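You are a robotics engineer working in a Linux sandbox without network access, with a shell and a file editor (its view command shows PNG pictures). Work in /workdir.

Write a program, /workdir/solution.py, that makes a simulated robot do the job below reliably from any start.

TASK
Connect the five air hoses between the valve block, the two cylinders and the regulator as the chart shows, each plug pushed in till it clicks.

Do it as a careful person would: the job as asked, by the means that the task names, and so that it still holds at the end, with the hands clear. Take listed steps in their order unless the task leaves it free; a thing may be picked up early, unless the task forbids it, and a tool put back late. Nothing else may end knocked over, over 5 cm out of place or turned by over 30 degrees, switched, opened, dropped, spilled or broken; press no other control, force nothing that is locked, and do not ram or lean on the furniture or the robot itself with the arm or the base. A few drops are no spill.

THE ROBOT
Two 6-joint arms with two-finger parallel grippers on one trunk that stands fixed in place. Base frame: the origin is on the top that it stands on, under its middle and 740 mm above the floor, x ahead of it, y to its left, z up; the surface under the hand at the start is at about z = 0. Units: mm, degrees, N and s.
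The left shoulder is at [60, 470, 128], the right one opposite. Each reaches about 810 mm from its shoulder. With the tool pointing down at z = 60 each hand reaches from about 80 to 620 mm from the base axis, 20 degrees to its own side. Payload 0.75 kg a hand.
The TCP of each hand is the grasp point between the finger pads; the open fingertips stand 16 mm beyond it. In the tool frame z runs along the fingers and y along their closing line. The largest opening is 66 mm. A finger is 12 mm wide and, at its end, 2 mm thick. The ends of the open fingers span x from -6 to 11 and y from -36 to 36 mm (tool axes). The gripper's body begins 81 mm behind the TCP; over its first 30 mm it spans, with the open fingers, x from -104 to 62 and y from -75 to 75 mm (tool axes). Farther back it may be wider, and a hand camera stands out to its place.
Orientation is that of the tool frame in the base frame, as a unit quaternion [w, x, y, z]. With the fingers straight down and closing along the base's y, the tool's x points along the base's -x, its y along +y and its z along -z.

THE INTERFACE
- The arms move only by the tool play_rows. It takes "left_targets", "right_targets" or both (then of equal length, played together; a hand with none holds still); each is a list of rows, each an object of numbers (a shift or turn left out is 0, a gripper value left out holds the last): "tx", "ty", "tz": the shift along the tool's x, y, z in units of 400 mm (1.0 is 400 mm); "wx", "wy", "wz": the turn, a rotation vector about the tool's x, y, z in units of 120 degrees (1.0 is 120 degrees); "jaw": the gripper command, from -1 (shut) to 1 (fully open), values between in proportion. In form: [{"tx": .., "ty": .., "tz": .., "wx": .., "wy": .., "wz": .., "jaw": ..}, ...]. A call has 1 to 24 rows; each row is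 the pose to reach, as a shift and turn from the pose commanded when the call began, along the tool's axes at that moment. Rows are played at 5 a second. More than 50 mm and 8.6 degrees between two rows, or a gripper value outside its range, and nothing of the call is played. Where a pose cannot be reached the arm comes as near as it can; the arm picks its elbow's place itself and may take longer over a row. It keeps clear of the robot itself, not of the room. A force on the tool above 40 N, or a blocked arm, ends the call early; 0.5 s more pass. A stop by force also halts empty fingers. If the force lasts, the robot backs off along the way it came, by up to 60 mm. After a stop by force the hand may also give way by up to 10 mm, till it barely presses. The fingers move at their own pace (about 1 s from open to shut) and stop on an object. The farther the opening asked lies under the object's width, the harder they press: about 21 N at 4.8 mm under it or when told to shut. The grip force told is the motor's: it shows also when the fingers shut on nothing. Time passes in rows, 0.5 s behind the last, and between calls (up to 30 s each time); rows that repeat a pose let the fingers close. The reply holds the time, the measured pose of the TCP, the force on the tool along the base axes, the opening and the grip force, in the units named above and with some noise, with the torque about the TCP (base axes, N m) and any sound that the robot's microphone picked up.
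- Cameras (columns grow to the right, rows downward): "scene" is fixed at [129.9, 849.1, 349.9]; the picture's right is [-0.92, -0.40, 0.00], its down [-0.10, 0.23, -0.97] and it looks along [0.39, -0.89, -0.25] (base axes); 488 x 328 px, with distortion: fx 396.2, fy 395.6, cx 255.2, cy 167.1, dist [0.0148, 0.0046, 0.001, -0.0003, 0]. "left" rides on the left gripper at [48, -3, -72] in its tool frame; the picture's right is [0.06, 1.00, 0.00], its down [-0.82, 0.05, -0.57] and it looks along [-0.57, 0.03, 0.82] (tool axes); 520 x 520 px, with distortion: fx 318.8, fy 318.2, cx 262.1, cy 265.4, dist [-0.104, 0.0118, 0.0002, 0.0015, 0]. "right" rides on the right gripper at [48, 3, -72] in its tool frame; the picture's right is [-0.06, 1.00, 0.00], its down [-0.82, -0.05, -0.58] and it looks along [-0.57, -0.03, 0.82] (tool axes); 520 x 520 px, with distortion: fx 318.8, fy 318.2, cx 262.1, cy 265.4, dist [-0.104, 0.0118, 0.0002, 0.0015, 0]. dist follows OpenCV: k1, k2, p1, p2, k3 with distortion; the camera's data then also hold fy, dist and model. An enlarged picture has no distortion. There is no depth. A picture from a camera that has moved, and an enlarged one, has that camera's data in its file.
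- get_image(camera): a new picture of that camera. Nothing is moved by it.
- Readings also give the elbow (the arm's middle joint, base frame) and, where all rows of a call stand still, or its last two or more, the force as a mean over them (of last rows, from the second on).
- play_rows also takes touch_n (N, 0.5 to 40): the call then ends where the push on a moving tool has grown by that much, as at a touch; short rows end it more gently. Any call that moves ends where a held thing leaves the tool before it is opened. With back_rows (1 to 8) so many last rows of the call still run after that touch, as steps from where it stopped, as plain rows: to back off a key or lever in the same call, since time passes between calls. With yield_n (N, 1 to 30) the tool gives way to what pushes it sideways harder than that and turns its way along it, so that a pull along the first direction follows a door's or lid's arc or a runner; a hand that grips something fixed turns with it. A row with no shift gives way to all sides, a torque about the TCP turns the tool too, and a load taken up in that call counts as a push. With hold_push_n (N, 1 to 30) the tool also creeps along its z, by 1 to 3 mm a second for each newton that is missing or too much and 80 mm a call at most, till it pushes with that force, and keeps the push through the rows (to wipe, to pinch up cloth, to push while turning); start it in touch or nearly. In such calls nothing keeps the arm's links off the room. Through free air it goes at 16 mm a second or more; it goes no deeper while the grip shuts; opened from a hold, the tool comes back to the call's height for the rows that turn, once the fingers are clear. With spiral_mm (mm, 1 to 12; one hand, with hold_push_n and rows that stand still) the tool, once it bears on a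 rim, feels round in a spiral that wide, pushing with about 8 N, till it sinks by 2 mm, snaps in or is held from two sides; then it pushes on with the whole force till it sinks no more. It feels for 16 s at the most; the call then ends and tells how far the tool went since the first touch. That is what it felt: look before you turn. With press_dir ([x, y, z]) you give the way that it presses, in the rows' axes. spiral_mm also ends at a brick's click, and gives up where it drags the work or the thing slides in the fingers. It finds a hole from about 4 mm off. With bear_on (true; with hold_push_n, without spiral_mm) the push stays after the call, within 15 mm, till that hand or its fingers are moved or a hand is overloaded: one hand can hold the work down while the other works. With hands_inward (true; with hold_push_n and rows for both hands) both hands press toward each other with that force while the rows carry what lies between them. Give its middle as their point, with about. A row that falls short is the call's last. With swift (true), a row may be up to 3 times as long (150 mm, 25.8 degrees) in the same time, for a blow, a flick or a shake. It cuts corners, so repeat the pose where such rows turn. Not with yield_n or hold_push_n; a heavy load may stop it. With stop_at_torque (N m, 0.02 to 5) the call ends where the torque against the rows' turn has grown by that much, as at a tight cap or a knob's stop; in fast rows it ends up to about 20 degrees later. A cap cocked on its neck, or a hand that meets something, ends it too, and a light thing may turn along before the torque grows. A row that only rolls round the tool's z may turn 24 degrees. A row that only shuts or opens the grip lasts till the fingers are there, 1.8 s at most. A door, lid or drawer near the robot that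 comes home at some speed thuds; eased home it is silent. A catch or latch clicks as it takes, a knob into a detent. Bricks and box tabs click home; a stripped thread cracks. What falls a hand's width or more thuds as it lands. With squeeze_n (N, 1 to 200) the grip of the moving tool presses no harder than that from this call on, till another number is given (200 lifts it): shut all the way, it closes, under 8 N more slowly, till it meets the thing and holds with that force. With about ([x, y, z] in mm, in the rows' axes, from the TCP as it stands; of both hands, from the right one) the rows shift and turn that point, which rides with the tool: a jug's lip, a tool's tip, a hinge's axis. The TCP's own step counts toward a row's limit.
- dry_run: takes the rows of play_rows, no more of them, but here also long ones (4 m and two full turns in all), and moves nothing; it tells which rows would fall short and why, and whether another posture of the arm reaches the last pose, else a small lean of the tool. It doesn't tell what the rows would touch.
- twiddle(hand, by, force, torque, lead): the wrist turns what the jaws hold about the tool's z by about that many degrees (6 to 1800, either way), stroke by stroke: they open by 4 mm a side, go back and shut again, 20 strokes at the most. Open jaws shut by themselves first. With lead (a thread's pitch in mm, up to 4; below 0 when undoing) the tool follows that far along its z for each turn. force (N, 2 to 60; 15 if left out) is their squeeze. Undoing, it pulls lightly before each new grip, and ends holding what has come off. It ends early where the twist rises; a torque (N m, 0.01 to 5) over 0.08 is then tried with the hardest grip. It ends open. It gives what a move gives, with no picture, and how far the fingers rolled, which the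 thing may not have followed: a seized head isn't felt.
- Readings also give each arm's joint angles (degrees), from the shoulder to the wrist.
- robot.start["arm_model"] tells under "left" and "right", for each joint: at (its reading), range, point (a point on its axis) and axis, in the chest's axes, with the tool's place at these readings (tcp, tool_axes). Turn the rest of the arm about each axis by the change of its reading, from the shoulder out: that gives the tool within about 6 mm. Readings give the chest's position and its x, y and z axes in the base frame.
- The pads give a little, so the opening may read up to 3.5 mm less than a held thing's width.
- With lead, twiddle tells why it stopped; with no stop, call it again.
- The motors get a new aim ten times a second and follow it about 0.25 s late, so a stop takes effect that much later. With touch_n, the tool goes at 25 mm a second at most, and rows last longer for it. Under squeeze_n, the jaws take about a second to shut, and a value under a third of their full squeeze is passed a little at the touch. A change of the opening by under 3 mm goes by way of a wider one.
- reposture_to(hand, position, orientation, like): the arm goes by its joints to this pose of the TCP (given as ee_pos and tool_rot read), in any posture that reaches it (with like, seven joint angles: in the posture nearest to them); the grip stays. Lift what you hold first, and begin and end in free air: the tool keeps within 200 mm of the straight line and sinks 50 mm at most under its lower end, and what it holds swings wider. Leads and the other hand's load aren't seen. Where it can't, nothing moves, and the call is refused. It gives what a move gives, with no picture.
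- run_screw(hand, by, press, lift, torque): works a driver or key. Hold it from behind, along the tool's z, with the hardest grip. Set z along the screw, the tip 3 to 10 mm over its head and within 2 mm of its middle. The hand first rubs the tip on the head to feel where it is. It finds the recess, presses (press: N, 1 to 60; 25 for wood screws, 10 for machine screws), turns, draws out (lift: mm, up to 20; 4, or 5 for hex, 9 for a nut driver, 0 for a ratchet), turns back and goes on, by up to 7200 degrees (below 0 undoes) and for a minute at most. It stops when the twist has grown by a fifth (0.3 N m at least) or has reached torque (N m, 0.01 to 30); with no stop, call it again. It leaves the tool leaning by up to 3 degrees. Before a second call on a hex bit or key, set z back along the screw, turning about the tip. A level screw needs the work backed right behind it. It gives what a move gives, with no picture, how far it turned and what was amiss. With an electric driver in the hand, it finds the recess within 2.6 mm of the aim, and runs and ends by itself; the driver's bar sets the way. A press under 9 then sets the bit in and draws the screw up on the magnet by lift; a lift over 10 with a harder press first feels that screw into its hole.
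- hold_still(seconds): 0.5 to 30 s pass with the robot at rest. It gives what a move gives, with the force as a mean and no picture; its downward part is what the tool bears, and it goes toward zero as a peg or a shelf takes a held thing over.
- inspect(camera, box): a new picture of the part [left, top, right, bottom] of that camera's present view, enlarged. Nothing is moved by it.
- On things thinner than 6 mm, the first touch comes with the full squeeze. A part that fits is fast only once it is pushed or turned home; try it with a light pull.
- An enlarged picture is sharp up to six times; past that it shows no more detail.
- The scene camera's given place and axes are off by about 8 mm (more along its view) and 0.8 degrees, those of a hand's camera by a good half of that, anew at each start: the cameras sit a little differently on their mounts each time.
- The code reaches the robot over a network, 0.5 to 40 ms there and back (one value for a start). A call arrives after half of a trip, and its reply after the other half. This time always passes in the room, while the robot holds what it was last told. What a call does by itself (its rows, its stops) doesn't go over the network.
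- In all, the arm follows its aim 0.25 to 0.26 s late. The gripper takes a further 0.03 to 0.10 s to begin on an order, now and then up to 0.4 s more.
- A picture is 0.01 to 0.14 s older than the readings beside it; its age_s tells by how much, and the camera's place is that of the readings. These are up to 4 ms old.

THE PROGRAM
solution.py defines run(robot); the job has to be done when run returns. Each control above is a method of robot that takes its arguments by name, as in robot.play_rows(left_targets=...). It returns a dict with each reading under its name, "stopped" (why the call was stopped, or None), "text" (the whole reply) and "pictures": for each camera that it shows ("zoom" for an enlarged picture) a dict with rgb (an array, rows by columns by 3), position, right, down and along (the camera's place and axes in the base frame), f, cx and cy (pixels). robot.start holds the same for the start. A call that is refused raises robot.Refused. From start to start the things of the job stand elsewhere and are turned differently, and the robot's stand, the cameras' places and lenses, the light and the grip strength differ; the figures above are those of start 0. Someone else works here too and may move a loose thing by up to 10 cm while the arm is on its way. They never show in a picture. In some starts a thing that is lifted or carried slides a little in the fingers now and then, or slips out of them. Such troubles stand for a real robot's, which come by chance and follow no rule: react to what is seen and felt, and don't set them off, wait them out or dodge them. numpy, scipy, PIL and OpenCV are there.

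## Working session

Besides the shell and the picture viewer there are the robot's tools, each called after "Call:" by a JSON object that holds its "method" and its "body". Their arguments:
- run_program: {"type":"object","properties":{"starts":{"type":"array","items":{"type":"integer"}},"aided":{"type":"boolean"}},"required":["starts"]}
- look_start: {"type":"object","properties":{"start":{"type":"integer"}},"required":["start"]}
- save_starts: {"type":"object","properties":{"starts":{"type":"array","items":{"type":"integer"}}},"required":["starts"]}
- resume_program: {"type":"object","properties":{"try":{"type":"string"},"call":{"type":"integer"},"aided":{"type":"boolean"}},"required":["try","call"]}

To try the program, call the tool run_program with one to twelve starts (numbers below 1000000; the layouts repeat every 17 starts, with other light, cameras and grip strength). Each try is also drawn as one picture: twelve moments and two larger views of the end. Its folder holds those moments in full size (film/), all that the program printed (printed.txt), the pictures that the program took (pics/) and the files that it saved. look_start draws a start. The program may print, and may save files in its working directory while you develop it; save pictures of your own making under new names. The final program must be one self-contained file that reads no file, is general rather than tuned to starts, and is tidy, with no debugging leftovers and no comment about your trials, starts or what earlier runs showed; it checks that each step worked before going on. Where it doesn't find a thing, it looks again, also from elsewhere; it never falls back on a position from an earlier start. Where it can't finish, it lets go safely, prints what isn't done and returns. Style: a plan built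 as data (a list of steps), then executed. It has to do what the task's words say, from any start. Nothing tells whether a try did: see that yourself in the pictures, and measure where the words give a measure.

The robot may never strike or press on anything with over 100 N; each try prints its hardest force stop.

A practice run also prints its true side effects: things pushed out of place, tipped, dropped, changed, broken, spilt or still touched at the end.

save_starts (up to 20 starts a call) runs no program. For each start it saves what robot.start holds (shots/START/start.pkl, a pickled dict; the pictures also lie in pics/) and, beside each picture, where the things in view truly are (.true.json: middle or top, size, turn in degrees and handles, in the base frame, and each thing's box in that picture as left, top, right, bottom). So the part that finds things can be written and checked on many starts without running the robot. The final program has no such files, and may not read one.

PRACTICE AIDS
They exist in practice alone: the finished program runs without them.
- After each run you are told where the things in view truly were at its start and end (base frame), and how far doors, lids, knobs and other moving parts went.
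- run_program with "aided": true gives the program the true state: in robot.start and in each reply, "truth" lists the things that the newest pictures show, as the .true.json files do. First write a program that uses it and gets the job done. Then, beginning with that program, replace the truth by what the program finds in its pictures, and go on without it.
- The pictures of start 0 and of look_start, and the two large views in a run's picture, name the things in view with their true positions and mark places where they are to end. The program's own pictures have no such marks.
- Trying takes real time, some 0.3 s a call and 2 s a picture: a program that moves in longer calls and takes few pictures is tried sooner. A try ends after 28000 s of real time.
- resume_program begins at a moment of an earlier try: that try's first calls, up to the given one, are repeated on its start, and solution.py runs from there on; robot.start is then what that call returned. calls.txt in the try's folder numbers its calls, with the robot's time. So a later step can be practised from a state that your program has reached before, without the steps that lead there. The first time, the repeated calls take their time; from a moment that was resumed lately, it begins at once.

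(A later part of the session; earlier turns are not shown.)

```bash
cd /workdir; cat dev/p4_plugs.py; cat dev/p5_plan.py
```

```text
# ---------------------------------------------------------------- seeing plugs

SLEEVE_RADIUS, SLEEVE_HALF, SLEEVE_ROUNDING = 8.4, 13.4, 1.2
FERRULE_RADIUS, FERRULE_END, HOSE_RADIUS = 4.8, -23.5, 3.0
PLUG_TIP = 26.0  # from the sleeve's middle to the end of the stem
LYING_HEIGHT = 8.5
# Each colour's shares of red, green and blue, taking the table as grey.
HUES = {"yellow": (0.50, 0.40, 0.10), "red": (0.61, 0.20, 0.19), "green": (0.23, 0.49, 0.28),
        "blue": (0.18, 0.29, 0.53)}

Plug = namedtuple("Plug", "colour p axis")  # the sleeve's middle and the way that the stem points
Outline = namedtuple("Outline", "pixels normals shown scale")


class Eye:
    """What stays the same in a hand camera's pictures: the table's colour and the open fingers."""

    def __init__(self, views):
        light = np.percentile([view.rgb.max(2) for view in views], 75, axis=0)
        near = np.concatenate([view.rgb[:190:4, ::4].reshape(-1, 3) for view in views])
        self.table = np.median(near, axis=0).astype(np.float32)
        dark = cv2.morphologyEx((light < 0.55 * self.table.max()).astype(np.uint8), cv2.MORPH_OPEN, np.ones((5, 5)))
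        _, labels, stats, _ = cv2.connectedComponentsWithStats(dark)
        fingers = np.zeros_like(dark)
        for label in 1 + np.flatnonzero(stats[1:, cv2.CC_STAT_AREA] > 4000):
            cv2.fillConvexPoly(fingers, cv2.convexHull(np.argwhere(labels == label)[:, ::-1].astype(np.int32)), 1)
        self.fingers = cv2.dilate(fingers, np.ones((7, 7))) > 0

    def likeness(self, view, colour, open_fingers=True):
        """How much (0 to 1) each pixel has of a hose's colour; not-a-number on the open fingers."""
        image = cv2.GaussianBlur(view.rgb.astype(np.float32), (0, 0), view.focal[0] / 500) / self.table + 0.03
        level = image.mean(2)
        tint = image / (3 * level[..., None]) - 1 / 3
        if colour == "black":
            neutral = np.clip((0.13 - np.linalg.norm(tint, axis=2)) / 0.04, 0, 1)
            likeness = neutral * np.clip(-np.log(level) / 1.2, -0.2, 1.3)
        else:
            hue = np.array(HUES[colour], np.float32) - 1 / 3
            along = tint @ hue / (hue @ hue)
            across = np.linalg.norm(tint - along[..., None] * hue, axis=2) / np.linalg.norm(hue)
            likeness = np.clip((along - 0.1) / 0.75, 0, 1) * np.clip((0.25 + 0.3 * along - across) / 0.15, 0, 1)
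        return np.where(self.fingers & open_fingers, np.nan, likeness).astype(np.float32)


def direction(yaw, pitch):
    yaw, pitch = np.radians(yaw), np.radians(pitch)
    return np.stack([np.cos(yaw) * np.cos(pitch), np.sin(yaw) * np.cos(pitch), np.sin(pitch) + 0 * yaw], -1)


def angles_of(axis):
    return yaw_of(axis), float(np.degrees(np.arcsin(axis[2])))


def outline(view, p, axis):
    """Where a plug's colour ends in a view: points, their outward normals, which show, px per mm."""
    p, axis = p[..., None, :], axis[..., None, :]
    apart = view.pose.p - p
    along = np.sum(apart * axis, -1, keepdims=True)
    across = apart - along * axis
    distance = np.linalg.norm(across, axis=-1, keepdims=True)
    near, side = across / distance, np.cross(axis, across / distance)
    radius, half = SLEEVE_RADIUS - SLEEVE_ROUNDING, SLEEVE_HALF - SLEEVE_ROUNDING
    flank, arc = np.arccos(np.minimum(SLEEVE_RADIUS / distance, 1)), np.radians(np.linspace(-70, 70, 8))[:, None]
    parts = []  # place along the axis, radius, angle round it, rim or not, colour inside (1) or outside, shown
    for way in (1, -1):
        faces = way * along > half
        parts += [(np.linspace(-0.9, 0.9, 8)[:, None] * half, radius, way * flank, False, 1, True),
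                  (way * half, radius, arc + np.pi * faces, True, 1, ~faces | (np.abs(arc) > 0.7)),
                  (FERRULE_END - np.array([[2.0], [4.0], [6.0]]), HOSE_RADIUS, way * np.pi / 2, False, 1, True)]
    parts += [(-SLEEVE_HALF, FERRULE_RADIUS, arc[1:-1], True, -1, -along > SLEEVE_HALF + 0.25 * distance),
              (FERRULE_END, HOSE_RADIUS, arc[2:-2], True, 1, along < distance)]
    columns = []
    for place, size, angle, is_rim, way, shown in parts:
        middle, radial = p + place * axis, near * np.cos(angle) + side * np.sin(angle)
        point = middle + size * radial
        pixel = view.project(point)
        tangent = view.project(point + 0.1 * (np.cross(axis, radial) if is_rim else axis)) - pixel
        normal = unit(tangent[..., ::-1] * [1, -1] + 1e-9)
        within = p if size == radius else middle - way * axis * 4 * is_rim
        normal *= -way * np.sign(np.sum(normal * (view.project(within) - pixel), -1, keepdims=True))
        if size == radius:
            pixel = pixel + normal * SLEEVE_ROUNDING * view.focal[0] / view.depth(point)[..., None]
        columns.append((pixel, normal, np.broadcast_to(shown, pixel.shape[:-1] + (1,))))
    pixels, normals, shown = (np.concatenate(column, -2) for column in zip(*columns))
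    return Outline(pixels, normals, shown[..., 0], view.focal[0] / view.depth(p)[..., None])


def agreement(likeness, edge, shifts=0.0):
    """How well (up to 1) the colour ends along an outline, shifted by so many pixels."""
    reach = edge.normals * np.maximum(1.1 * edge.scale, 1.6)
    inside, outside = (sample(likeness, edge.pixels + shifts + way * reach) for way in (-1, 1))
    votes = np.tanh((inside - outside) / 0.3) * np.clip(inside / 0.5, 0, 1)
    return np.sum(np.nan_to_num(votes) * edge.shown, -1) / edge.shown.sum(-1)


def alignment(image, edge):
    """How well (up to 1) the edges of a colour image, strong or faint, run along an outline."""
    blur = 0.25 * edge.scale.mean()
    down, right = np.gradient(cv2.GaussianBlur(image, (0, 0), blur), axis=(0, 1))
    doubled = np.sum((right + 1j * down) ** 2, axis=2)  # the same for both senses of an edge
    doubled /= np.abs(doubled) + (0.06 / blur) ** 2
    parts = [sample(cv2.GaussianBlur(part.astype(np.float32), (0, 0), blur), edge.pixels)
             for part in (doubled.real, doubled.imag)]
    votes = ((parts[0] - 1j * parts[1]) * (edge.normals @ [1, 1j]) ** 2).real
    return np.sum(np.nan_to_num(votes) * edge.shown, -1) / edge.shown.sum(-1)


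def find_edges(image, edge, reach):
    """The outline with each point moved, within `reach` mm, to where a likeness falls or a colour changes."""
    scale = edge.scale.item()
    step = max(0.2 * scale, 0.5)
    count = round(reach * scale / step) + 3
    offsets = step * np.arange(-count, count + 1)
    line = edge.pixels[:, None] + offsets[:, None] * edge.normals[:, None]
    beside = 0.5 * scale * edge.normals[:, None, ::-1] * [1, -1]
    profile = np.mean([sample(image, line + way * beside) for way in (-1, 0, 1)], axis=0)
    drop, fall = np.nan_to_num(profile[:, :-6] - profile[:, 6:]), np.nan_to_num(profile[:, :-1] - profile[:, 1:])
    if image.ndim == 3:
        drop, fall = np.linalg.norm(drop, axis=2), np.linalg.norm(fall, axis=2)
    best = (drop / (1 + (offsets[3:-3] / (reach * scale)) ** 2)).argmax(1)
    fall = np.maximum(np.take_along_axis(fall, best[:, None] + np.arange(6), 1), 0) ** 2 + 1e-9
    place = offsets[best] + step * (fall @ np.arange(0.5, 6)) / fall.sum(1)
    found = edge.shown & (fall.sum(1) > 0.003) & (drop.max(1) > 0.1)
    if image.ndim == 2:
        found &= profile[np.arange(len(best)), best] > 0.3
    return edge._replace(pixels=edge.pixels + place[:, None] * edge.normals, shown=found)


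def fit_plug(sights, guess, priors, reaches=(2.5, 1.3, 1.0)):
    """Fits a plug to its edges in (view, likeness) pairs; gives it and each view's share of outline."""
    x = np.r_[guess.p, angles_of(guess.axis), 0.0]  # the last is the blur's swelling of the outline, px

    def outlines(x):
        return [outline(view, x[:3], direction(*x[3:5])) for view, _ in sights]

    def misses(x):
        return [(np.sum((edge.pixels - seen.pixels) * seen.normals, 1) + x[5])[seen.shown]
                / max(0.15 * edge.scale.item(), 0.35) for edge, seen in zip(outlines(x), edges)]

    def residuals(x):
        return np.concatenate([priors(x[:3], direction(*x[3:5])), [x[5] / 0.3], *misses(x)])

    for reach in reaches:
        edges = [find_edges(likeness, edge, reach) for (_, likeness), edge in zip(sights, outlines(x))]
        x = robust_fit(residuals, x, 1e-3, 2, len(priors(guess.p, guess.axis)) + 1, 3 * reach)
    shares = [np.sum(np.abs(miss) < 3) / edge.shown.sum() for miss, edge in zip(misses(x), outlines(x))]
    return Plug(guess.colour, x[:3], direction(*x[3:5])), shares


def lying_near(guess, leeway=1.0):
    """What is known beforehand of a plug that lies on the table."""
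    def priors(p, axis):
        return np.r_[(p[:2] - guess.p[:2]) / 10, (p[2] - LYING_HEIGHT) / (0.3 * leeway), axis[2] / (0.005 * leeway),
                     (axis[:2] - guess.axis[:2]) / 0.5]
    return priors


def sleeve_places(view, likeness):
    """Places on the table where the colour is as thick as a sleeve, the thickest first."""
    blobs = []
    for level in (0.75, 0.55, 0.35):
        thickness = cv2.distanceTransform((likeness > level).astype(np.uint8), cv2.DIST_L2, 5)
        peaks = np.argwhere((thickness >= 2.5) & (thickness == cv2.dilate(thickness, np.ones((7, 7)))))
        places = view.on_level(peaks[:, ::-1], LYING_HEIGHT)
        radii = thickness[tuple(peaks.T)] * view.depth(places) / view.focal[0]
        likely = (radii > 4.2) & (radii < 18) & (view.depth(places) < 420)
        blobs.append(places[likely][np.argsort(-radii[likely])])
    return np.concatenate(blobs)


def filling(view, likeness, p, axis, shifts=0.0):
    """How well (up to 1) a plug's sleeve is filled with the colour, and its steel ferrule is not."""
    side = unit(np.cross(axis, view.pose.p - p))
    near = np.cross(side, axis)

    def values(places, widths, radius):
        points = np.stack([p + along * axis + across * side + radius * near for along in places for across in widths], -2)
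        return sample(likeness, view.project(points) + shifts)

    sleeve = np.nan_to_num(values((-9, -3, 3, 9), (-5, 0, 5), 6.0))
    ferrule = np.nan_to_num(values((-17, -19, -21), (-1.5, 1.5), 3.5), nan=0.5)
    bare = np.clip((sleeve.mean(-1) - ferrule.mean(-1)) / 0.4, 0.2, 1)
    return np.clip(sleeve / 0.4, 0, 1).mean(-1) ** 2 * bare


def shows_in_part(view, likeness, plug):
    """Whether a partly hidden plug is still where it was: some of its outline, or its hose, shows there."""
    fitted, (share,) = fit_plug([(view, likeness)], plug, lying_near(plug))
    hose = sample(likeness, view.project(plug.p + np.linspace(-26, -44, 7)[:, None] * plug.axis))
    return (share > 0.3 and np.linalg.norm(fitted.p - plug.p) < 3) or np.mean(hose > 0.6) > 0.7


def facing_forward(view, likeness, plug):
    """The plug, turned so that it points away from its hose; in doubt, toward the bench."""
    side = unit(np.cross(UP, plug.axis))
    lengths, bends = np.linspace(26, 50, 9)[:, None], np.linspace(-0.25, 0.25, 9)[:, None, None]
    hose = []
    for way in (-1, 1):
        points = plug.p + way * lengths * plug.axis + bends * (lengths - 18) * side - UP
        middle, *flanks = (sample(likeness, view.project(points + shift * side)) for shift in (0, 7, -7))
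        hose.append(np.nan_to_num(np.clip(middle - np.maximum(*flanks), 0, 0.5), nan=0.1).mean(1).max())
    return plug._replace(axis=plug.axis * (1 if hose[0] - hose[1] + 0.15 * plug.axis[0] > 0 else -1))


def find_plugs(view, likeness, colour, may_lie):
    """The plugs of a colour that lie on the table in a view, each with the share seen of its outline."""
    shifts = np.array([(x, y, 0) for x in np.arange(-10.5, 11, 1.5) for y in np.arange(-10.5, 11, 1.5)])
    axes = direction(np.arange(-180, 180, 7.5), 0.0)
    places, tried, found = sleeve_places(view, likeness), [], []
    for place in places[may_lie(places)]:
        if len(tried) == 20 or any(np.linalg.norm(place - other) < 8 for other in tried):
            continue
        tried.append(place)
        moved = (view.project(place + shifts) - view.project(place))[:, None, None]
        middles = np.broadcast_to(place, axes.shape)
        scores = agreement(likeness, outline(view, middles, axes), moved) * filling(view, likeness, middles, axes, moved)
        i, j = np.unravel_index(scores.argmax(), scores.shape)
        if scores[i, j] > 0.25:
            guess = facing_forward(view, likeness, Plug(colour, place + shifts[i], axes[j]))
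            plug, (share,) = fit_plug([(view, likeness)], guess, lying_near(guess))
            found.append((plug, share * filling(view, likeness, plug.p, plug.axis)))
    return best_apart([(plug, share) for plug, share in found if share > 0.35])


def best_apart(found):
    """Of (plug, share) pairs, the best one at each place, the best first."""
    found = sorted(found, key=lambda entry: -entry[1])
    return [(plug, share) for i, (plug, share) in enumerate(found)
            if all(np.linalg.norm(plug.p - other.p) > 15 for other, _ in found[:i])]


def find_held_plug(view, eye, expected):
    """Measures the plug between the fingers; gives it and the share seen of its outline."""
    likeness = eye.likeness(view, expected.colour, open_fingers=False)
    colours = np.log(view.rgb.astype(np.float32) + 25)
    image = colours if expected.colour == "black" else likeness  # where black shines, it is not dark
    x, y, z = view.tool.R.T
    middle = expected.p - y * ((expected.p - view.tool.p) @ y)
    flat = unit(expected.axis - y * (expected.axis @ y))

    def scores(places, axes):
        edge = outline(view, places, axes)
        return (alignment(colours, edge) + 0.3 * agreement(likeness, edge)
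                - 0.008 * np.linalg.norm(places - middle, axis=1) - 0.2 * np.linalg.norm(axes - flat, axis=1))

    def priors(p, axis):
        return np.r_[(p - middle) @ y / 0.5, axis @ y / 0.01, (p - guess.p) / 3, (axis - guess.axis) / 0.1]

    steps, tilts = np.arange(-11.0, 12.0), np.radians(np.arange(-30, 31, 3))
    across, along, tilt = (values.reshape(-1, 1) for values in np.meshgrid(steps, steps, tilts))
    places, axes = middle + across * x + along * z, flat * np.cos(tilt) + np.cross(y, flat) * np.sin(tilt)
    rough, fits = scores(places, axes), []
    for _ in range(4):
        guess = Plug(expected.colour, places[rough.argmax()], axes[rough.argmax()])
        rough[np.linalg.norm(places - guess.p, axis=1) < 2.5] = -np.inf
        plug, (share,) = fit_plug([(view, image)], guess, priors, (1.4, 0.9, 0.6))
        fits.append((plug, share))
    return max(fits, key=lambda fit: scores(fit[0].p[None], fit[0].axis[None]).item())


def find_seated_plug(view, likeness, colour, port, inward):
    """How deep a plug of the colour is in a port, and the share seen of its outline."""
    depths = np.arange(-2.0, 17.0)
    places = port + np.outer(depths - PLUG_TIP, inward)
    axes = np.broadcast_to(inward, places.shape)
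    guess = Plug(colour, places[agreement(likeness, outline(view, places, axes)).argmax()], inward)

    def priors(p, axis):
        return np.r_[np.cross(p - port, inward) / 0.5, (axis - inward) / 0.02, (p - guess.p) @ inward / 5]

    plug, (share,) = fit_plug([(view, likeness)], guess, priors)
    return (plug.p - port) @ inward + PLUG_TIP, share * filling(view, likeness, plug.p, plug.axis)


def paint_over(image, view, plug, start, end, radius, value):
    """Sets the pixels that show a stretch of a plug's axis, out to a radius."""
    side = unit(np.cross(UP, plug.axis))
    angles = np.radians(np.arange(0, 360, 30))[:, None]
    ring = plug.p + radius * (side * np.cos(angles) + np.cross(plug.axis, side) * np.sin(angles))
    points = np.concatenate([ring + start * plug.axis, ring + end * plug.axis])
    if view.depth(points).min() > 20:
        cv2.fillConvexPoly(image, cv2.convexHull(np.round(view.project(points)).astype(np.int32)), value)


class Clutter:
    """Whatever lies round a plug in a view, apart from that plug and the beginning of its hose."""

    def __init__(self, view, eye, plug):
        self.view, layers = view, []
        for colour in CHART:
            layer = np.clip((eye.likeness(view, colour) - (0.75 if colour == "black" else 0.35)) / 0.15, 0, 1)
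            if colour in (plug.colour, "black"):
                paint_over(layer, view, plug, -SLEEVE_HALF - 1.5, SLEEVE_HALF + 1.5, SLEEVE_RADIUS + 1.5, 0.0)
                paint_over(layer, view, plug, -90.0 if colour == plug.colour else FERRULE_END, PLUG_TIP, 6.5, 0.0)
            layers.append(layer)
        self.image = np.max(layers, axis=0)

    def share(self, p, axis, length, width):
        """How much of a patch of the table is covered; what is out of sight counts a little."""
        along, across = np.meshgrid(np.linspace(-0.5, 0.5, 13) * length, np.linspace(-0.5, 0.5, 21) * width)
        points = np.r_[p[:2], 6.0] + along[..., None] * axis + across[..., None] * np.cross(UP, axis)
        return np.nan_to_num(sample(self.image, self.view.project(points)), nan=0.08).mean()


# ---------------------------------------------------------------- choosing poses

# Boxes round the bench's devices and the chart: (behind the ports' faces, leftward from port 3, up).
DEVICES = np.array([[(20, -128, 0), (84, 128, 82)], [(30, -128, 0), (74, 128, 128)],
                    [(20, 165, 0), (72, 330, 82)], [(20, -330, 0), (72, -160, 82)],
                    [(20, -425, 0), (66, -375, 158)], [(8, -422, 75), (66, -378, 125)],
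                    [(125, -700, 0), (400, 700, 420)]]
                   + [[(0, y - 12, 33), (20, y + 12, 57)] for y in PORT_ROW.values()], float)
SEATED_PLUG = np.array([[(-27, -8.5, 36.5), (0, 8.5, 53.5)], [(-42, -5, 40), (0, 5, 50)]])

HOME_DEPTH = 13.3  # how far a latched stem is in its port
PLUG_OPENING, HOSE_OPENING = 26.0, 17.0
ON_SLEEVE = -2.0  # where the fingers take a plug, from its sleeve's middle
TIP_HEIGHT = 2.0  # of the lowest fingertip over the table
HOVER = 70.0

# Points on the hand, in the tool's frame: where it pinches, the fingers opened for a plug, the body.
PINCH = np.array([2.5, 0.0, 12.0])
FINGERS = np.array([(x, y, z) for z in np.linspace(16, -72, 12)
                    for x in np.linspace(np.interp(z, [-58, 0, 16], [-31, -6.5, -2]),
                                         np.interp(z, [-58, 0, 16], [32, 12.5, 8]), 4)
                    for y in np.linspace(-1, 1, 6) * np.interp(z, [-48, -32, -16, 16], [42, 38, 31, 15])])
BODY = np.array([(x, y, z) for x in np.linspace(-104, 62, 8) for y in np.linspace(-75, 75, 7) for z in (-81, -111)])

Grasp = namedtuple("Grasp", "arm along pose")


class Bench:
    """The bench's place, as the calibration has it, and which of its ports are connected."""

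    def __init__(self, calibration):
        self.calibration = calibration
        self.connected = set()

    @property
    def inward(self):
        return heading(self.calibration.bench[2])

    def port(self, name):
        return self.calibration.port(name)

    def seated(self, colour, port, depth=HOME_DEPTH):
        return Plug(colour, self.port(port) + self.inward * (depth - PLUG_TIP), self.inward)

    def open_ports(self, colour):
        return sorted(set(CHART[colour]) - self.connected, key=PORT_ROW.get)

    def local(self, points):
        x, y, yaw = self.calibration.bench
        return (points - [x, y, 0.0]) @ turn(2, np.radians(yaw))

    def place(self, local):
        x, y, yaw = self.calibration.bench
        return np.asarray(local, float) @ turn(2, np.radians(yaw)).T + [x, y, 0.0]

    def gap(self, points):
        """How far each point is from the nearest device or connected plug."""
        boxes = np.concatenate([DEVICES] + [SEATED_PLUG + [0, PORT_ROW[port], 0] for port in self.connected])
        local = self.local(points)[..., None, :]
        outside = np.maximum(np.maximum(boxes[:, 0] - local, local - boxes[:, 1]), 0)
        return np.sqrt(np.sum(outside ** 2, axis=-1).min(-1))

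    def clears(self, pose, margin):
        body = pose.p + BODY @ pose.R.T
        return (min(self.gap(body).min(), body[:, 2].min() - 20) > max(margin, 6)
                and self.gap(pose.p + FINGERS @ pose.R.T).min() > margin)

    def may_lie(self, points):
        return ((self.gap(points) > 3) & (self.local(points)[..., 0] < 70)
                & (points[..., 0] > 110) & (np.abs(points[..., 1]) < 640))


def cheapest(options, allowed=lambda choice: True):
    """The least costly allowed one of (cost, choice) pairs; (infinity, None) if there is none."""
    possible = sorted((option for option in options if option[0] < np.inf), key=lambda option: option[0])
    return next((option for option in possible if allowed(option[1])), (np.inf, None))


def grasp_pose(plug, along, pitch, roll):
    """The fingertips on both sides of a plug or its hose, as low as the table allows."""
    R = tool_axes(yaw_of(plug.axis), pitch, roll)
    p = plug.p + along * plug.axis - R @ PINCH
    lowest = p[2] + (FINGERS @ R[2]).min()
    return Pose(p + UP * (TIP_HEIGHT - lowest if along < FERRULE_END else max(TIP_HEIGHT - lowest, 0)), R)


def plan_grasp(arm, bench, plug, along):
    """The cost and the pose of the best way to take a plug at a place along it."""
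    if along != ON_SLEEVE and abs(yaw_of(plug.axis)) > 100:
        plug, along = plug._replace(axis=-plug.axis), -along
    options = []
    for pitch in (30, 25, 35, 20, 40):
        for roll in (0, 6, -6, 12, -12):
            pose = grasp_pose(plug, along, pitch, roll)
            options.append((arm.strain(pose) + 0.3 * arm.strain(backed(pose, HOVER))
                            + ((pitch - 30) / 8) ** 2 + (roll / 7) ** 2, pose))
    return cheapest(options, lambda pose: bench.clears(pose, 2.5))


def in_tool(tool, plug):
    return plug._replace(p=(plug.p - tool.p) @ tool.R, axis=plug.axis @ tool.R)


def in_room(tool, held):
    return held._replace(p=tool.p + tool.R @ held.p, axis=tool.R @ held.axis)


def holding(held, plug, roll):
    """The tool's pose that puts a held plug at the place of `plug`, whose axis is level."""
    side = unit(np.array([0.0, 1.0, 0.0]) - held.axis * held.axis[1]) * -np.sign(held.axis[0])
    frame = np.array([held.axis, side, np.cross(held.axis, side)])
    R = turn(2, np.radians(yaw_of(plug.axis))) @ turn(0, np.radians(roll)) @ frame
    return Pose(plug.p - R @ held.p, R)


def plan_holding(arm, bench, held, plug, most_roll):
    """The cost and the roll of the best way to hold a plug at a place."""
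    rolls = -arm.sign * np.arange(0, most_roll + 1, 6)
    return cheapest([(arm.strain(holding(held, plug, roll)) + (roll / 14) ** 2, roll) for roll in rolls],
                    lambda roll: bench.clears(holding(held, plug, roll), 1.0))


def plan_insertion(arm, bench, held, port):
    return plan_holding(arm, bench, held, bench.seated(held.colour, port), 30)


def plan_view(arm, bench, spot, distance, yaw):
    """The cost and the pose of a steep view of a spot, best from the given heading."""
    options = []
    for turned in range(-60, 61, 20):
        for pitch in (0, 10, 20, 30, 40):
            for roll in (0, 12, 24):
                R = tool_axes(turned, pitch, -arm.sign * roll)
                pose = Pose(spot - R @ [-0.1 * distance, 0.0, distance], R)
                if pose.p[0] > 170 and bench.local(pose.p)[0] < -20:
                    options.append((arm.strain(pose) + (pitch / 15) ** 2 + (roll / 12) ** 2
                                    + (wrap(turned - yaw) / 30) ** 2, pose))
    return cheapest(options, lambda pose: bench.clears(pose, 20))


def plan_clear_place(arm, bench, plug, along, port, clutter):
    """A free place nearby to lay a held plug, turned toward the bench and within reach of its port."""
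    yaw = yaw_of(plug.axis)
    axis = heading(yaw - np.clip(wrap(yaw - yaw_of(bench.inward)), -50, 50) * 0.8)
    before, best = plug.p + along * plug.axis, bench.port(port) - 110 * bench.inward
    options = []
    for distance in (40.0, 60.0, 85.0):
        for way in direction(np.arange(0.0, 360.0, 22.5), 0.0):
            after = before + distance * way
            place = Plug(plug.colour, np.r_[(after - along * axis)[:2], LYING_HEIGHT + 2], axis)
            if bench.local(place.p)[0] < -65 and place.p[0] > 220:
                options.append((12 * clutter.share(place.p, axis, 50, 50) + distance / 200
                                + 3 * clutter.share((before + after) / 2, way, distance, 20)
                                + np.linalg.norm(place.p - best) / 250, place))
    return cheapest(options, lambda place: plan_holding(arm, bench, arm.held, place, 12)[0] < np.inf)[1]
```

```bash
cd /workdir; cat dev/p6_job.py
```

```text
# ---------------------------------------------------------------- the job

# Views for the calibration, as the left arm takes them: distance from the ports, y, z, yaw, pitch, roll.
SURVEY = [(165, 300, 130, 0, 15, 0), (125, 240, 85, -25, 30, 10), (145, 180, 150, 15, 5, 0),
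          (120, 140, 80, 20, 30, -10), (175, 90, 120, 0, 20, -25), (115, 40, 80, -15, 30, -10),
          (175, 20, 85, 15, 30, 5), (125, 100, 110, -30, 25, 15)]
SLEEVE_WIDTHS = (14.0, 17.3)  # what the opening may read with a sleeve alone between the fingers
ATTEMPTS = 7  # for each hose in each round


class Job:
    def __init__(self, robot):
        self.arms = [Arm(robot, side) for side in SIDES]
        self.calibration = Calibration({arm.side: arm.kinematics for arm in self.arms})
        self.bench = Bench(self.calibration)
        self.last_seen = {}  # where each hose's loose plugs were
        self.failed = []  # places where a grasp came to nothing
        self.moved = dict.fromkeys(CHART, 0)  # how often a hose's next plug was laid elsewhere
        self.checked = set()  # ports seen to be connected since a hand last touched anything

    def use(self, arm):
        for other in self.arms:
            if other is not arm:
                other.park()
        return arm

    def go_to_view(self, spot, distance, yaw=0.0):
        """Brings a hand over a spot; gives its arm, or None if neither reaches."""
        views = [(plan_view(arm, self.bench, spot, distance, yaw), arm) for arm in self.arms]
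        _, choice = cheapest((cost + 1.5 * arm.parked, (arm, pose)) for (cost, pose), arm in views)
        if choice is None:
            return None
        arm, pose = choice
        self.use(arm).travel(pose)
        return arm

    # ---- finding the bench

    def distance_to_ports(self, arm):
        """Roughly how far ahead the ports are, seen from a safe height."""
        places = []
        for x, y, z, pitch in [(290, 150, 170, 25), (290, 40, 170, 25), (310, 260, 150, 25), (330, 100, 140, 15),
                               (250, 100, 200, 10), (340, 60, 170, 35)]:
            arm.travel(Pose(np.array([x, arm.sign * y, z], float), tool_axes(0, pitch)))
            view = arm.look()
            places += [hole_place(view, hole) for hole in find_holes(view.rgb)]
            if len(places) >= 5:
                return np.median(places, axis=0)[0]
        raise Setback("the ports are not in sight")

    def calibrate(self):
        views = {arm.side: [] for arm in self.arms}
        for shift in (-30, 25, -85):
            for arm in self.arms:
                ahead = self.distance_to_ports(self.use(arm))
                for distance, y, z, yaw, pitch, roll in SURVEY:
                    pose = Pose(np.array([ahead - distance, arm.sign * y + shift, z]),
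                                tool_axes(arm.sign * yaw, pitch, arm.sign * roll))
                    if arm.strain(pose) < np.inf:
                        arm.travel(pose)
                        views[arm.side].append(arm.look())
            if self.calibration.begin(views) > 0.7:
                for arm in self.arms:
                    arm.eye = Eye(views[arm.side])
                return
        raise Setback("the ports seen do not make up the bench")

    # ---- finding plugs

    def plugs_in_view(self, arm, colour):
        """Takes a picture; gives the view, its likeness to a colour and the loose plugs in it."""
        view = arm.look()
        likeness = arm.eye.likeness(view, colour)
        for port in self.bench.connected:
            paint_over(likeness, view, self.bench.seated(colour, port), FERRULE_END, SLEEVE_HALF + 1, 10.0, np.nan)
        return view, likeness, find_plugs(view, likeness, colour, self.bench.may_lie)

    def search(self, colour):
        """Looks over the table, outward from where they are expected, for a hose's loose plugs."""
        wanted = len(self.bench.open_ports(colour))
        middle = np.mean([self.bench.port(port) for port in CHART[colour]], axis=0) - self.bench.inward * 90
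        cells = self.bench.place([(x, y, LYING_HEIGHT) for x in range(-370, 0, 30) for y in range(-570, 451, 30)])
        cells = cells[self.bench.may_lie(cells)]
        found = []
        for yaw in (0.0, 40.0, -40.0):
            unseen, focus = cells, self.last_seen.get(colour, middle)
            while len(unseen):
                spot = unseen[np.linalg.norm(unseen - focus, axis=1).argmin()]
                unseen = unseen[np.linalg.norm(unseen - spot, axis=1) > 45]
                arm = self.go_to_view(spot, 150.0, yaw)
                if arm is None:
                    continue
                view, likeness, plugs = self.plugs_in_view(arm, colour)
                corners = unseen[:, None] + 25 * direction(np.arange(0.0, 360, 90), 0.0)
                unseen = unseen[np.isnan(sample(likeness, view.project(corners))).any(1) | (view.depth(unseen) > 340)]
                found = best_apart(found + plugs)
                sure = [plug for plug, share in found if share > 0.62]
                if sure:
                    focus = sure[0].p
                    if len(sure) >= wanted or np.linalg.norm(unseen - focus, axis=1).min(initial=np.inf) > 160:
                        return sure[:wanted]
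            if found:
                return [plug for plug, _ in found[:wanted]]
        raise Setback(f"no loose {colour} plug is in sight")

    def failures_near(self, place, distance):
        return sum(np.linalg.norm(place - other) < distance for other in self.failed)

    def choose(self, colour):
        """The next plug of a hose and its port, such that the hose does not cross itself."""
        plugs = sorted(self.search(colour), key=lambda plug: self.bench.local(plug.p)[1])
        ports = self.bench.open_ports(colour)
        pairs = zip(plugs, ports) if len(plugs) == len(ports) else [(plugs[0], port) for port in ports]
        self.last_seen[colour] = np.mean([plug.p for plug in plugs], axis=0)
        return min(pairs, key=lambda pair: np.linalg.norm(pair[0].p - self.bench.port(pair[1]))
                   + 300 * self.failures_near(pair[0].p, 30))

    def look_again(self, arm, plug):
        """Finds a known plug in a new picture; gives it and the (view, likeness) pair."""
        view, likeness, found = self.plugs_in_view(arm, plug.colour)
        near = [other for other, _ in found if np.linalg.norm(other.p - plug.p) < 25]
        if not near and not shows_in_part(view, likeness, plug):
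            raise Setback(f"the {plug.colour} plug is not where it was seen")
        return near[0] if near else plug, (view, likeness)

    # ---- handling plugs

    def choose_grasp(self, plug, port, clutter):
        """The best grasp: on the sleeve to connect the plug, or farther back to lay it elsewhere first."""
        options = []
        for along in (ON_SLEEVE, -21.5, -33.0, -46.0, -60.0):
            place = plug.p + along * plug.axis
            crowding = 25 * clutter.share(place, plug.axis, 20, opening_for(along) + 7) + 4 * self.failures_near(place, 7)
            for arm in self.arms:
                cost, pose = plan_grasp(arm, self.bench, plug, along)
                if pose is None:
                    continue
                if along == ON_SLEEVE:
                    cost += plan_insertion(arm, self.bench, in_tool(pose, plug), port)[0]
                else:
                    cost += 2.5 + 3 * self.moved[plug.colour] + abs(along + 30) / 30
                options.append((cost + crowding + 0.3 * arm.parked, Grasp(arm, along, pose)))
        _, grasp = cheapest(options)
        if grasp is None:
            self.failed.append(plug.p)
            raise Setback(f"no arm can take the {plug.colour} plug")
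        return grasp

    def aim_grasp(self, grasp, plug, sight):
        """Looks at the plug again from over the grasp; gives both as they then are."""
        arm, along, pose = grasp
        for _ in range(3):
            self.use(arm).travel(backed(pose, HOVER))
            seen, new_sight = self.look_again(arm, plug)
            both, shares = fit_plug([sight, new_sight], seen, lying_near(seen, 4.0))
            before, plug, sight = plug, both if min(shares) > 0.5 else seen, new_sight
            _, pose = plan_grasp(arm, self.bench, plug, along)
            if pose is None:
                break
            if np.linalg.norm(plug.p - before.p) < 8 and plug.axis @ before.axis > 0.97:
                return Grasp(arm, along, pose), plug
        raise Setback(f"the {plug.colour} plug gives no grasp as it now lies")

    def close_on(self, grasp, plug):
        arm, along, pose = grasp
        self.checked.clear()
        arm.grip(opening_for(along))
        arm.move(backed(pose, 34), step=12)
        arm.creep(pose, 8.5, 1.2)
        arm.held = in_tool(arm.pose, plug)
        arm.grip(0, rows=2)
        least = SLEEVE_WIDTHS[0] if along == ON_SLEEVE else 2.5
        if not least < arm.width < SLEEVE_WIDTHS[1]:
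            self.let_go(arm)
            raise Setback(f"the fingers did not close on the {plug.colour} plug alone")

    def lift(self, arm):
        """Draws a plug out from under the ports and lifts it."""
        plug, pose = in_room(arm.target, arm.held), arm.target
        back = -self.bench.inward * max(self.bench.local(plug.p)[0] + PLUG_TIP + 45, 0.0)
        arm.move(shifted(pose, 6 * UP), shifted(pose, back + 10 * UP), shifted(pose, back + 65 * UP), step=12)

    def lay_down(self, arm, place, clearance):
        _, roll = plan_holding(arm, self.bench, arm.held, place, 12)
        if roll is not None:
            pose = holding(arm.held, place, roll)
            over = shifted(pose, UP * max(arm.target.p[2] - pose.p[2], clearance))
            arm.move(shifted(arm.target, UP * (over.p[2] - arm.target.p[2])), over, pose, step=10, rest=1)
        self.last_seen[place.colour] = in_room(arm.pose, arm.held).p
        self.let_go(arm)

    def let_go(self, arm):
        arm.held = None
        arm.grip(max(arm.width + 11, HOSE_OPENING), rows=2)
        arm.move(backed(arm.target, 30), step=10)
        arm.move(raised(arm.target))
        arm.grip(FULL_OPENING)

    def measure_held(self, arm):
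        """Updates where the plug sits in the fingers; gives how far its tip has shifted there."""
        view = arm.look((150, 130, 370, 350))
        plug, share = find_held_plug(view, arm.eye, in_room(view.tool, arm.held))
        if share < 0.45 or not SLEEVE_WIDTHS[0] < arm.width < SLEEVE_WIDTHS[1]:
            raise Setback(f"the {arm.held.colour} plug is not well held")
        before, arm.held = arm.held, in_tool(view.tool, plug)
        return np.linalg.norm(arm.held.p - before.p + PLUG_TIP * (arm.held.axis - before.axis))

    def at_port(self, arm, port, depth, roll, offset=0.0):
        return shifted(holding(arm.held, self.bench.seated(arm.held.colour, port, depth), roll), offset)

    def depth_in(self, arm, port):
        plug = in_room(arm.pose, arm.held)
        return (plug.p + PLUG_TIP * plug.axis - self.bench.port(port)) @ self.bench.inward

    def line_up(self, arm, port):
        """Brings the held plug in front of a port and looks at both; gives the roll to hold it at."""
        for _ in range(3):
            _, roll = plan_insertion(arm, self.bench, arm.held, port)
            if roll is None:
                raise Setback(f"the plug sits too askew in the fingers for port {port}")
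            pose = self.at_port(arm, port, -28.0, roll)
            if np.linalg.norm(pose.p - arm.target.p) > 30:
                arm.move(shifted(pose, 30 * UP - 14 * self.bench.inward), step=20)
            arm.move(pose, step=8, rest=1)
            view = arm.look()
            if self.calibration.match(arm.side, view, find_holes(view.rgb), 3.0):
                self.calibration.fit()
            if self.measure_held(arm) < 4.0:
                break
        return roll

    def press(self, arm, port, roll, offset, force):
        pose = self.at_port(arm, port, min(self.depth_in(arm, port) + 2.0, HOME_DEPTH + 2), roll, offset)
        arm.push(pose, in_room(arm.pose, arm.held).p, force * self.bench.inward)

    def push_home(self, arm, port, roll, offset=0.0):
        """Pushes ever harder, and once more after the click; tells whether there was one."""
        def clicked():
            return any("snap" in sound or "click" in sound for sound in arm.heard)

        arm.heard.clear()
        for force in (6.0, 12.0, 17.0, 22.0, 27.0, 31.0, 34.0):
            self.press(arm, port, roll, offset, force)
            if clicked():
                self.press(arm, port, roll, offset, 12.0)
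                break
            if force > 10 and not 3.5 < self.depth_in(arm, port) < HOME_DEPTH + 6:  # on the rim, or past the port
                break
        arm.relax()
        return clicked()

    def insert(self, arm, port):
        sideways = np.cross(UP, self.bench.inward)
        for offset in (0 * UP, 0 * UP, 1.5 * UP, -1.5 * UP, 1.5 * sideways, -1.5 * sideways):
            roll = self.line_up(arm, port)
            arm.creep(self.at_port(arm, port, -2.5, roll, offset), 6.5, 1.0)
            arm.move(self.at_port(arm, port, 5.0, roll, offset), step=2.5, rest=1)
            if self.push_home(arm, port, roll, offset):
                self.bench.connected.add(port)
                self.let_go(arm)
                return
            arm.move(self.at_port(arm, port, -20.0, roll, offset), step=4)
        raise Setback(f"the plug does not click into port {port}")

    def recover(self):
        """Lays down what a hand may still hold, clear of the ports, and opens both hands."""
        for arm in self.arms:
            if arm.held is not None and arm.width > 2.5:
                plug = in_room(arm.pose, arm.held)
                spot = plug.p - self.bench.inward * max(self.bench.local(plug.p)[0] + 80, 0.0)
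                self.lay_down(arm, Plug(plug.colour, np.r_[spot[:2], LYING_HEIGHT + 2], unit(plug.axis * [1, 1, 0])), 5.0)
            elif arm.jaw < 1:
                self.let_go(arm)

    def connect_next(self, colour):
        """Connects a hose's next plug, or lays it where it can be taken better."""
        plug, port = self.choose(colour)
        viewer = self.go_to_view(plug.p, 90.0, np.clip(yaw_of(plug.axis), -40, 40))
        if viewer is None:
            raise Setback(f"the {colour} plug is out of reach")
        plug, sight = self.look_again(viewer, plug)
        clutter = Clutter(sight[0], viewer.eye, plug)
        grasp = self.choose_grasp(plug, port, clutter)
        self.failed.append(plug.p + grasp.along * plug.axis)
        grasp, plug = self.aim_grasp(grasp, plug, sight)
        self.close_on(grasp, plug)
        self.failed.pop()
        if grasp.along == ON_SLEEVE:
            self.lift(grasp.arm)
            self.insert(grasp.arm, port)
            self.moved[colour] = 0
            print(f"The {colour} plug clicked into port {port}.")
        else:
            self.moved[colour] += 1
            place = plan_clear_place(grasp.arm, self.bench, plug, grasp.along, port, clutter)
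            if place is None:
                raise Setback(f"there is no better place for the {colour} plug")
            self.lay_down(grasp.arm, place, 12.0)

    def connect(self, colour):
        for _ in range(ATTEMPTS):
            if not self.bench.open_ports(colour):
                return
            try:
                self.recover()
                self.connect_next(colour)
            except Setback as setback:
                print(f"Setback with the {colour} hose: {setback}")

    # ---- checking

    def seated_depth(self, colour, port):
        """How deep the hose's plug is seen to be in a port; None if it is not there."""
        spot = self.bench.seated(colour, port).p
        for yaw in (0.0, 40.0, -40.0):
            arm = self.go_to_view(spot, 70.0, yaw)
            view = arm.look()
            depth, share = find_seated_plug(view, arm.eye.likeness(view, colour), colour, self.bench.port(port),
                                            self.bench.inward)
            if share > 0.4:
                return depth
        return None

    def reseat(self, plug, port):
        """Takes a plug that sticks out of its port and pushes it home."""
        options = []
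        for arm in self.arms:
            cost, pose = plan_grasp(arm, self.bench, plug, ON_SLEEVE)
            options.append((cost, Grasp(arm, ON_SLEEVE, pose)))
        _, grasp = cheapest(options)
        if grasp is None:
            raise Setback(f"the plug in port {port} gives no grasp")
        arm = self.use(grasp.arm)
        arm.travel(backed(grasp.pose, HOVER))
        self.close_on(grasp, plug)
        self.push_home(arm, port, plan_insertion(arm, self.bench, arm.held, port)[1] or 0.0)
        self.bench.connected.add(port)
        self.let_go(arm)

    def check(self):
        """Looks at each connected port; a plug that is not home is pushed in or counts as loose."""
        self.recover()
        for port in PORT_ROW:
            if port in self.bench.connected - self.checked:
                colour = next(colour for colour in CHART if port in CHART[colour])
                depth = self.seated_depth(colour, port)
                if depth is not None and depth > HOME_DEPTH - 1.8:
                    self.checked.add(port)
                    continue
                print(f"The {colour} plug is not home in port {port}.")
                self.bench.connected.remove(port)
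                self.last_seen[colour] = self.bench.port(port) - 50 * self.bench.inward
                if depth is not None:
                    self.reseat(self.bench.seated(colour, port, depth), port)

    def clear_hands(self):
        self.recover()
        for arm in self.arms:
            arm.park()

    def report(self):
        missing = [f"{colour} to {port}" for colour in CHART for port in CHART[colour] if port not in self.checked]
        print("Not done: " + ", ".join(missing) + "." if missing else "All five hoses are connected.")


def opening_for(along):
    return PLUG_OPENING if along > FERRULE_END else HOSE_OPENING


ROUND = [(Job.connect, colour) for colour in ("black", "green", "red", "yellow", "blue")] + [(Job.check,)]
PLAN = [(Job.calibrate,)] + 3 * ROUND + [(Job.check,), (Job.clear_hands,), (Job.report,)]


def run(robot):
    job = Job(robot)
    for step, *arguments in PLAN:
        try:
            step(job, *arguments)
        except Setback as setback:
            print(f"Setback: {setback}")
```

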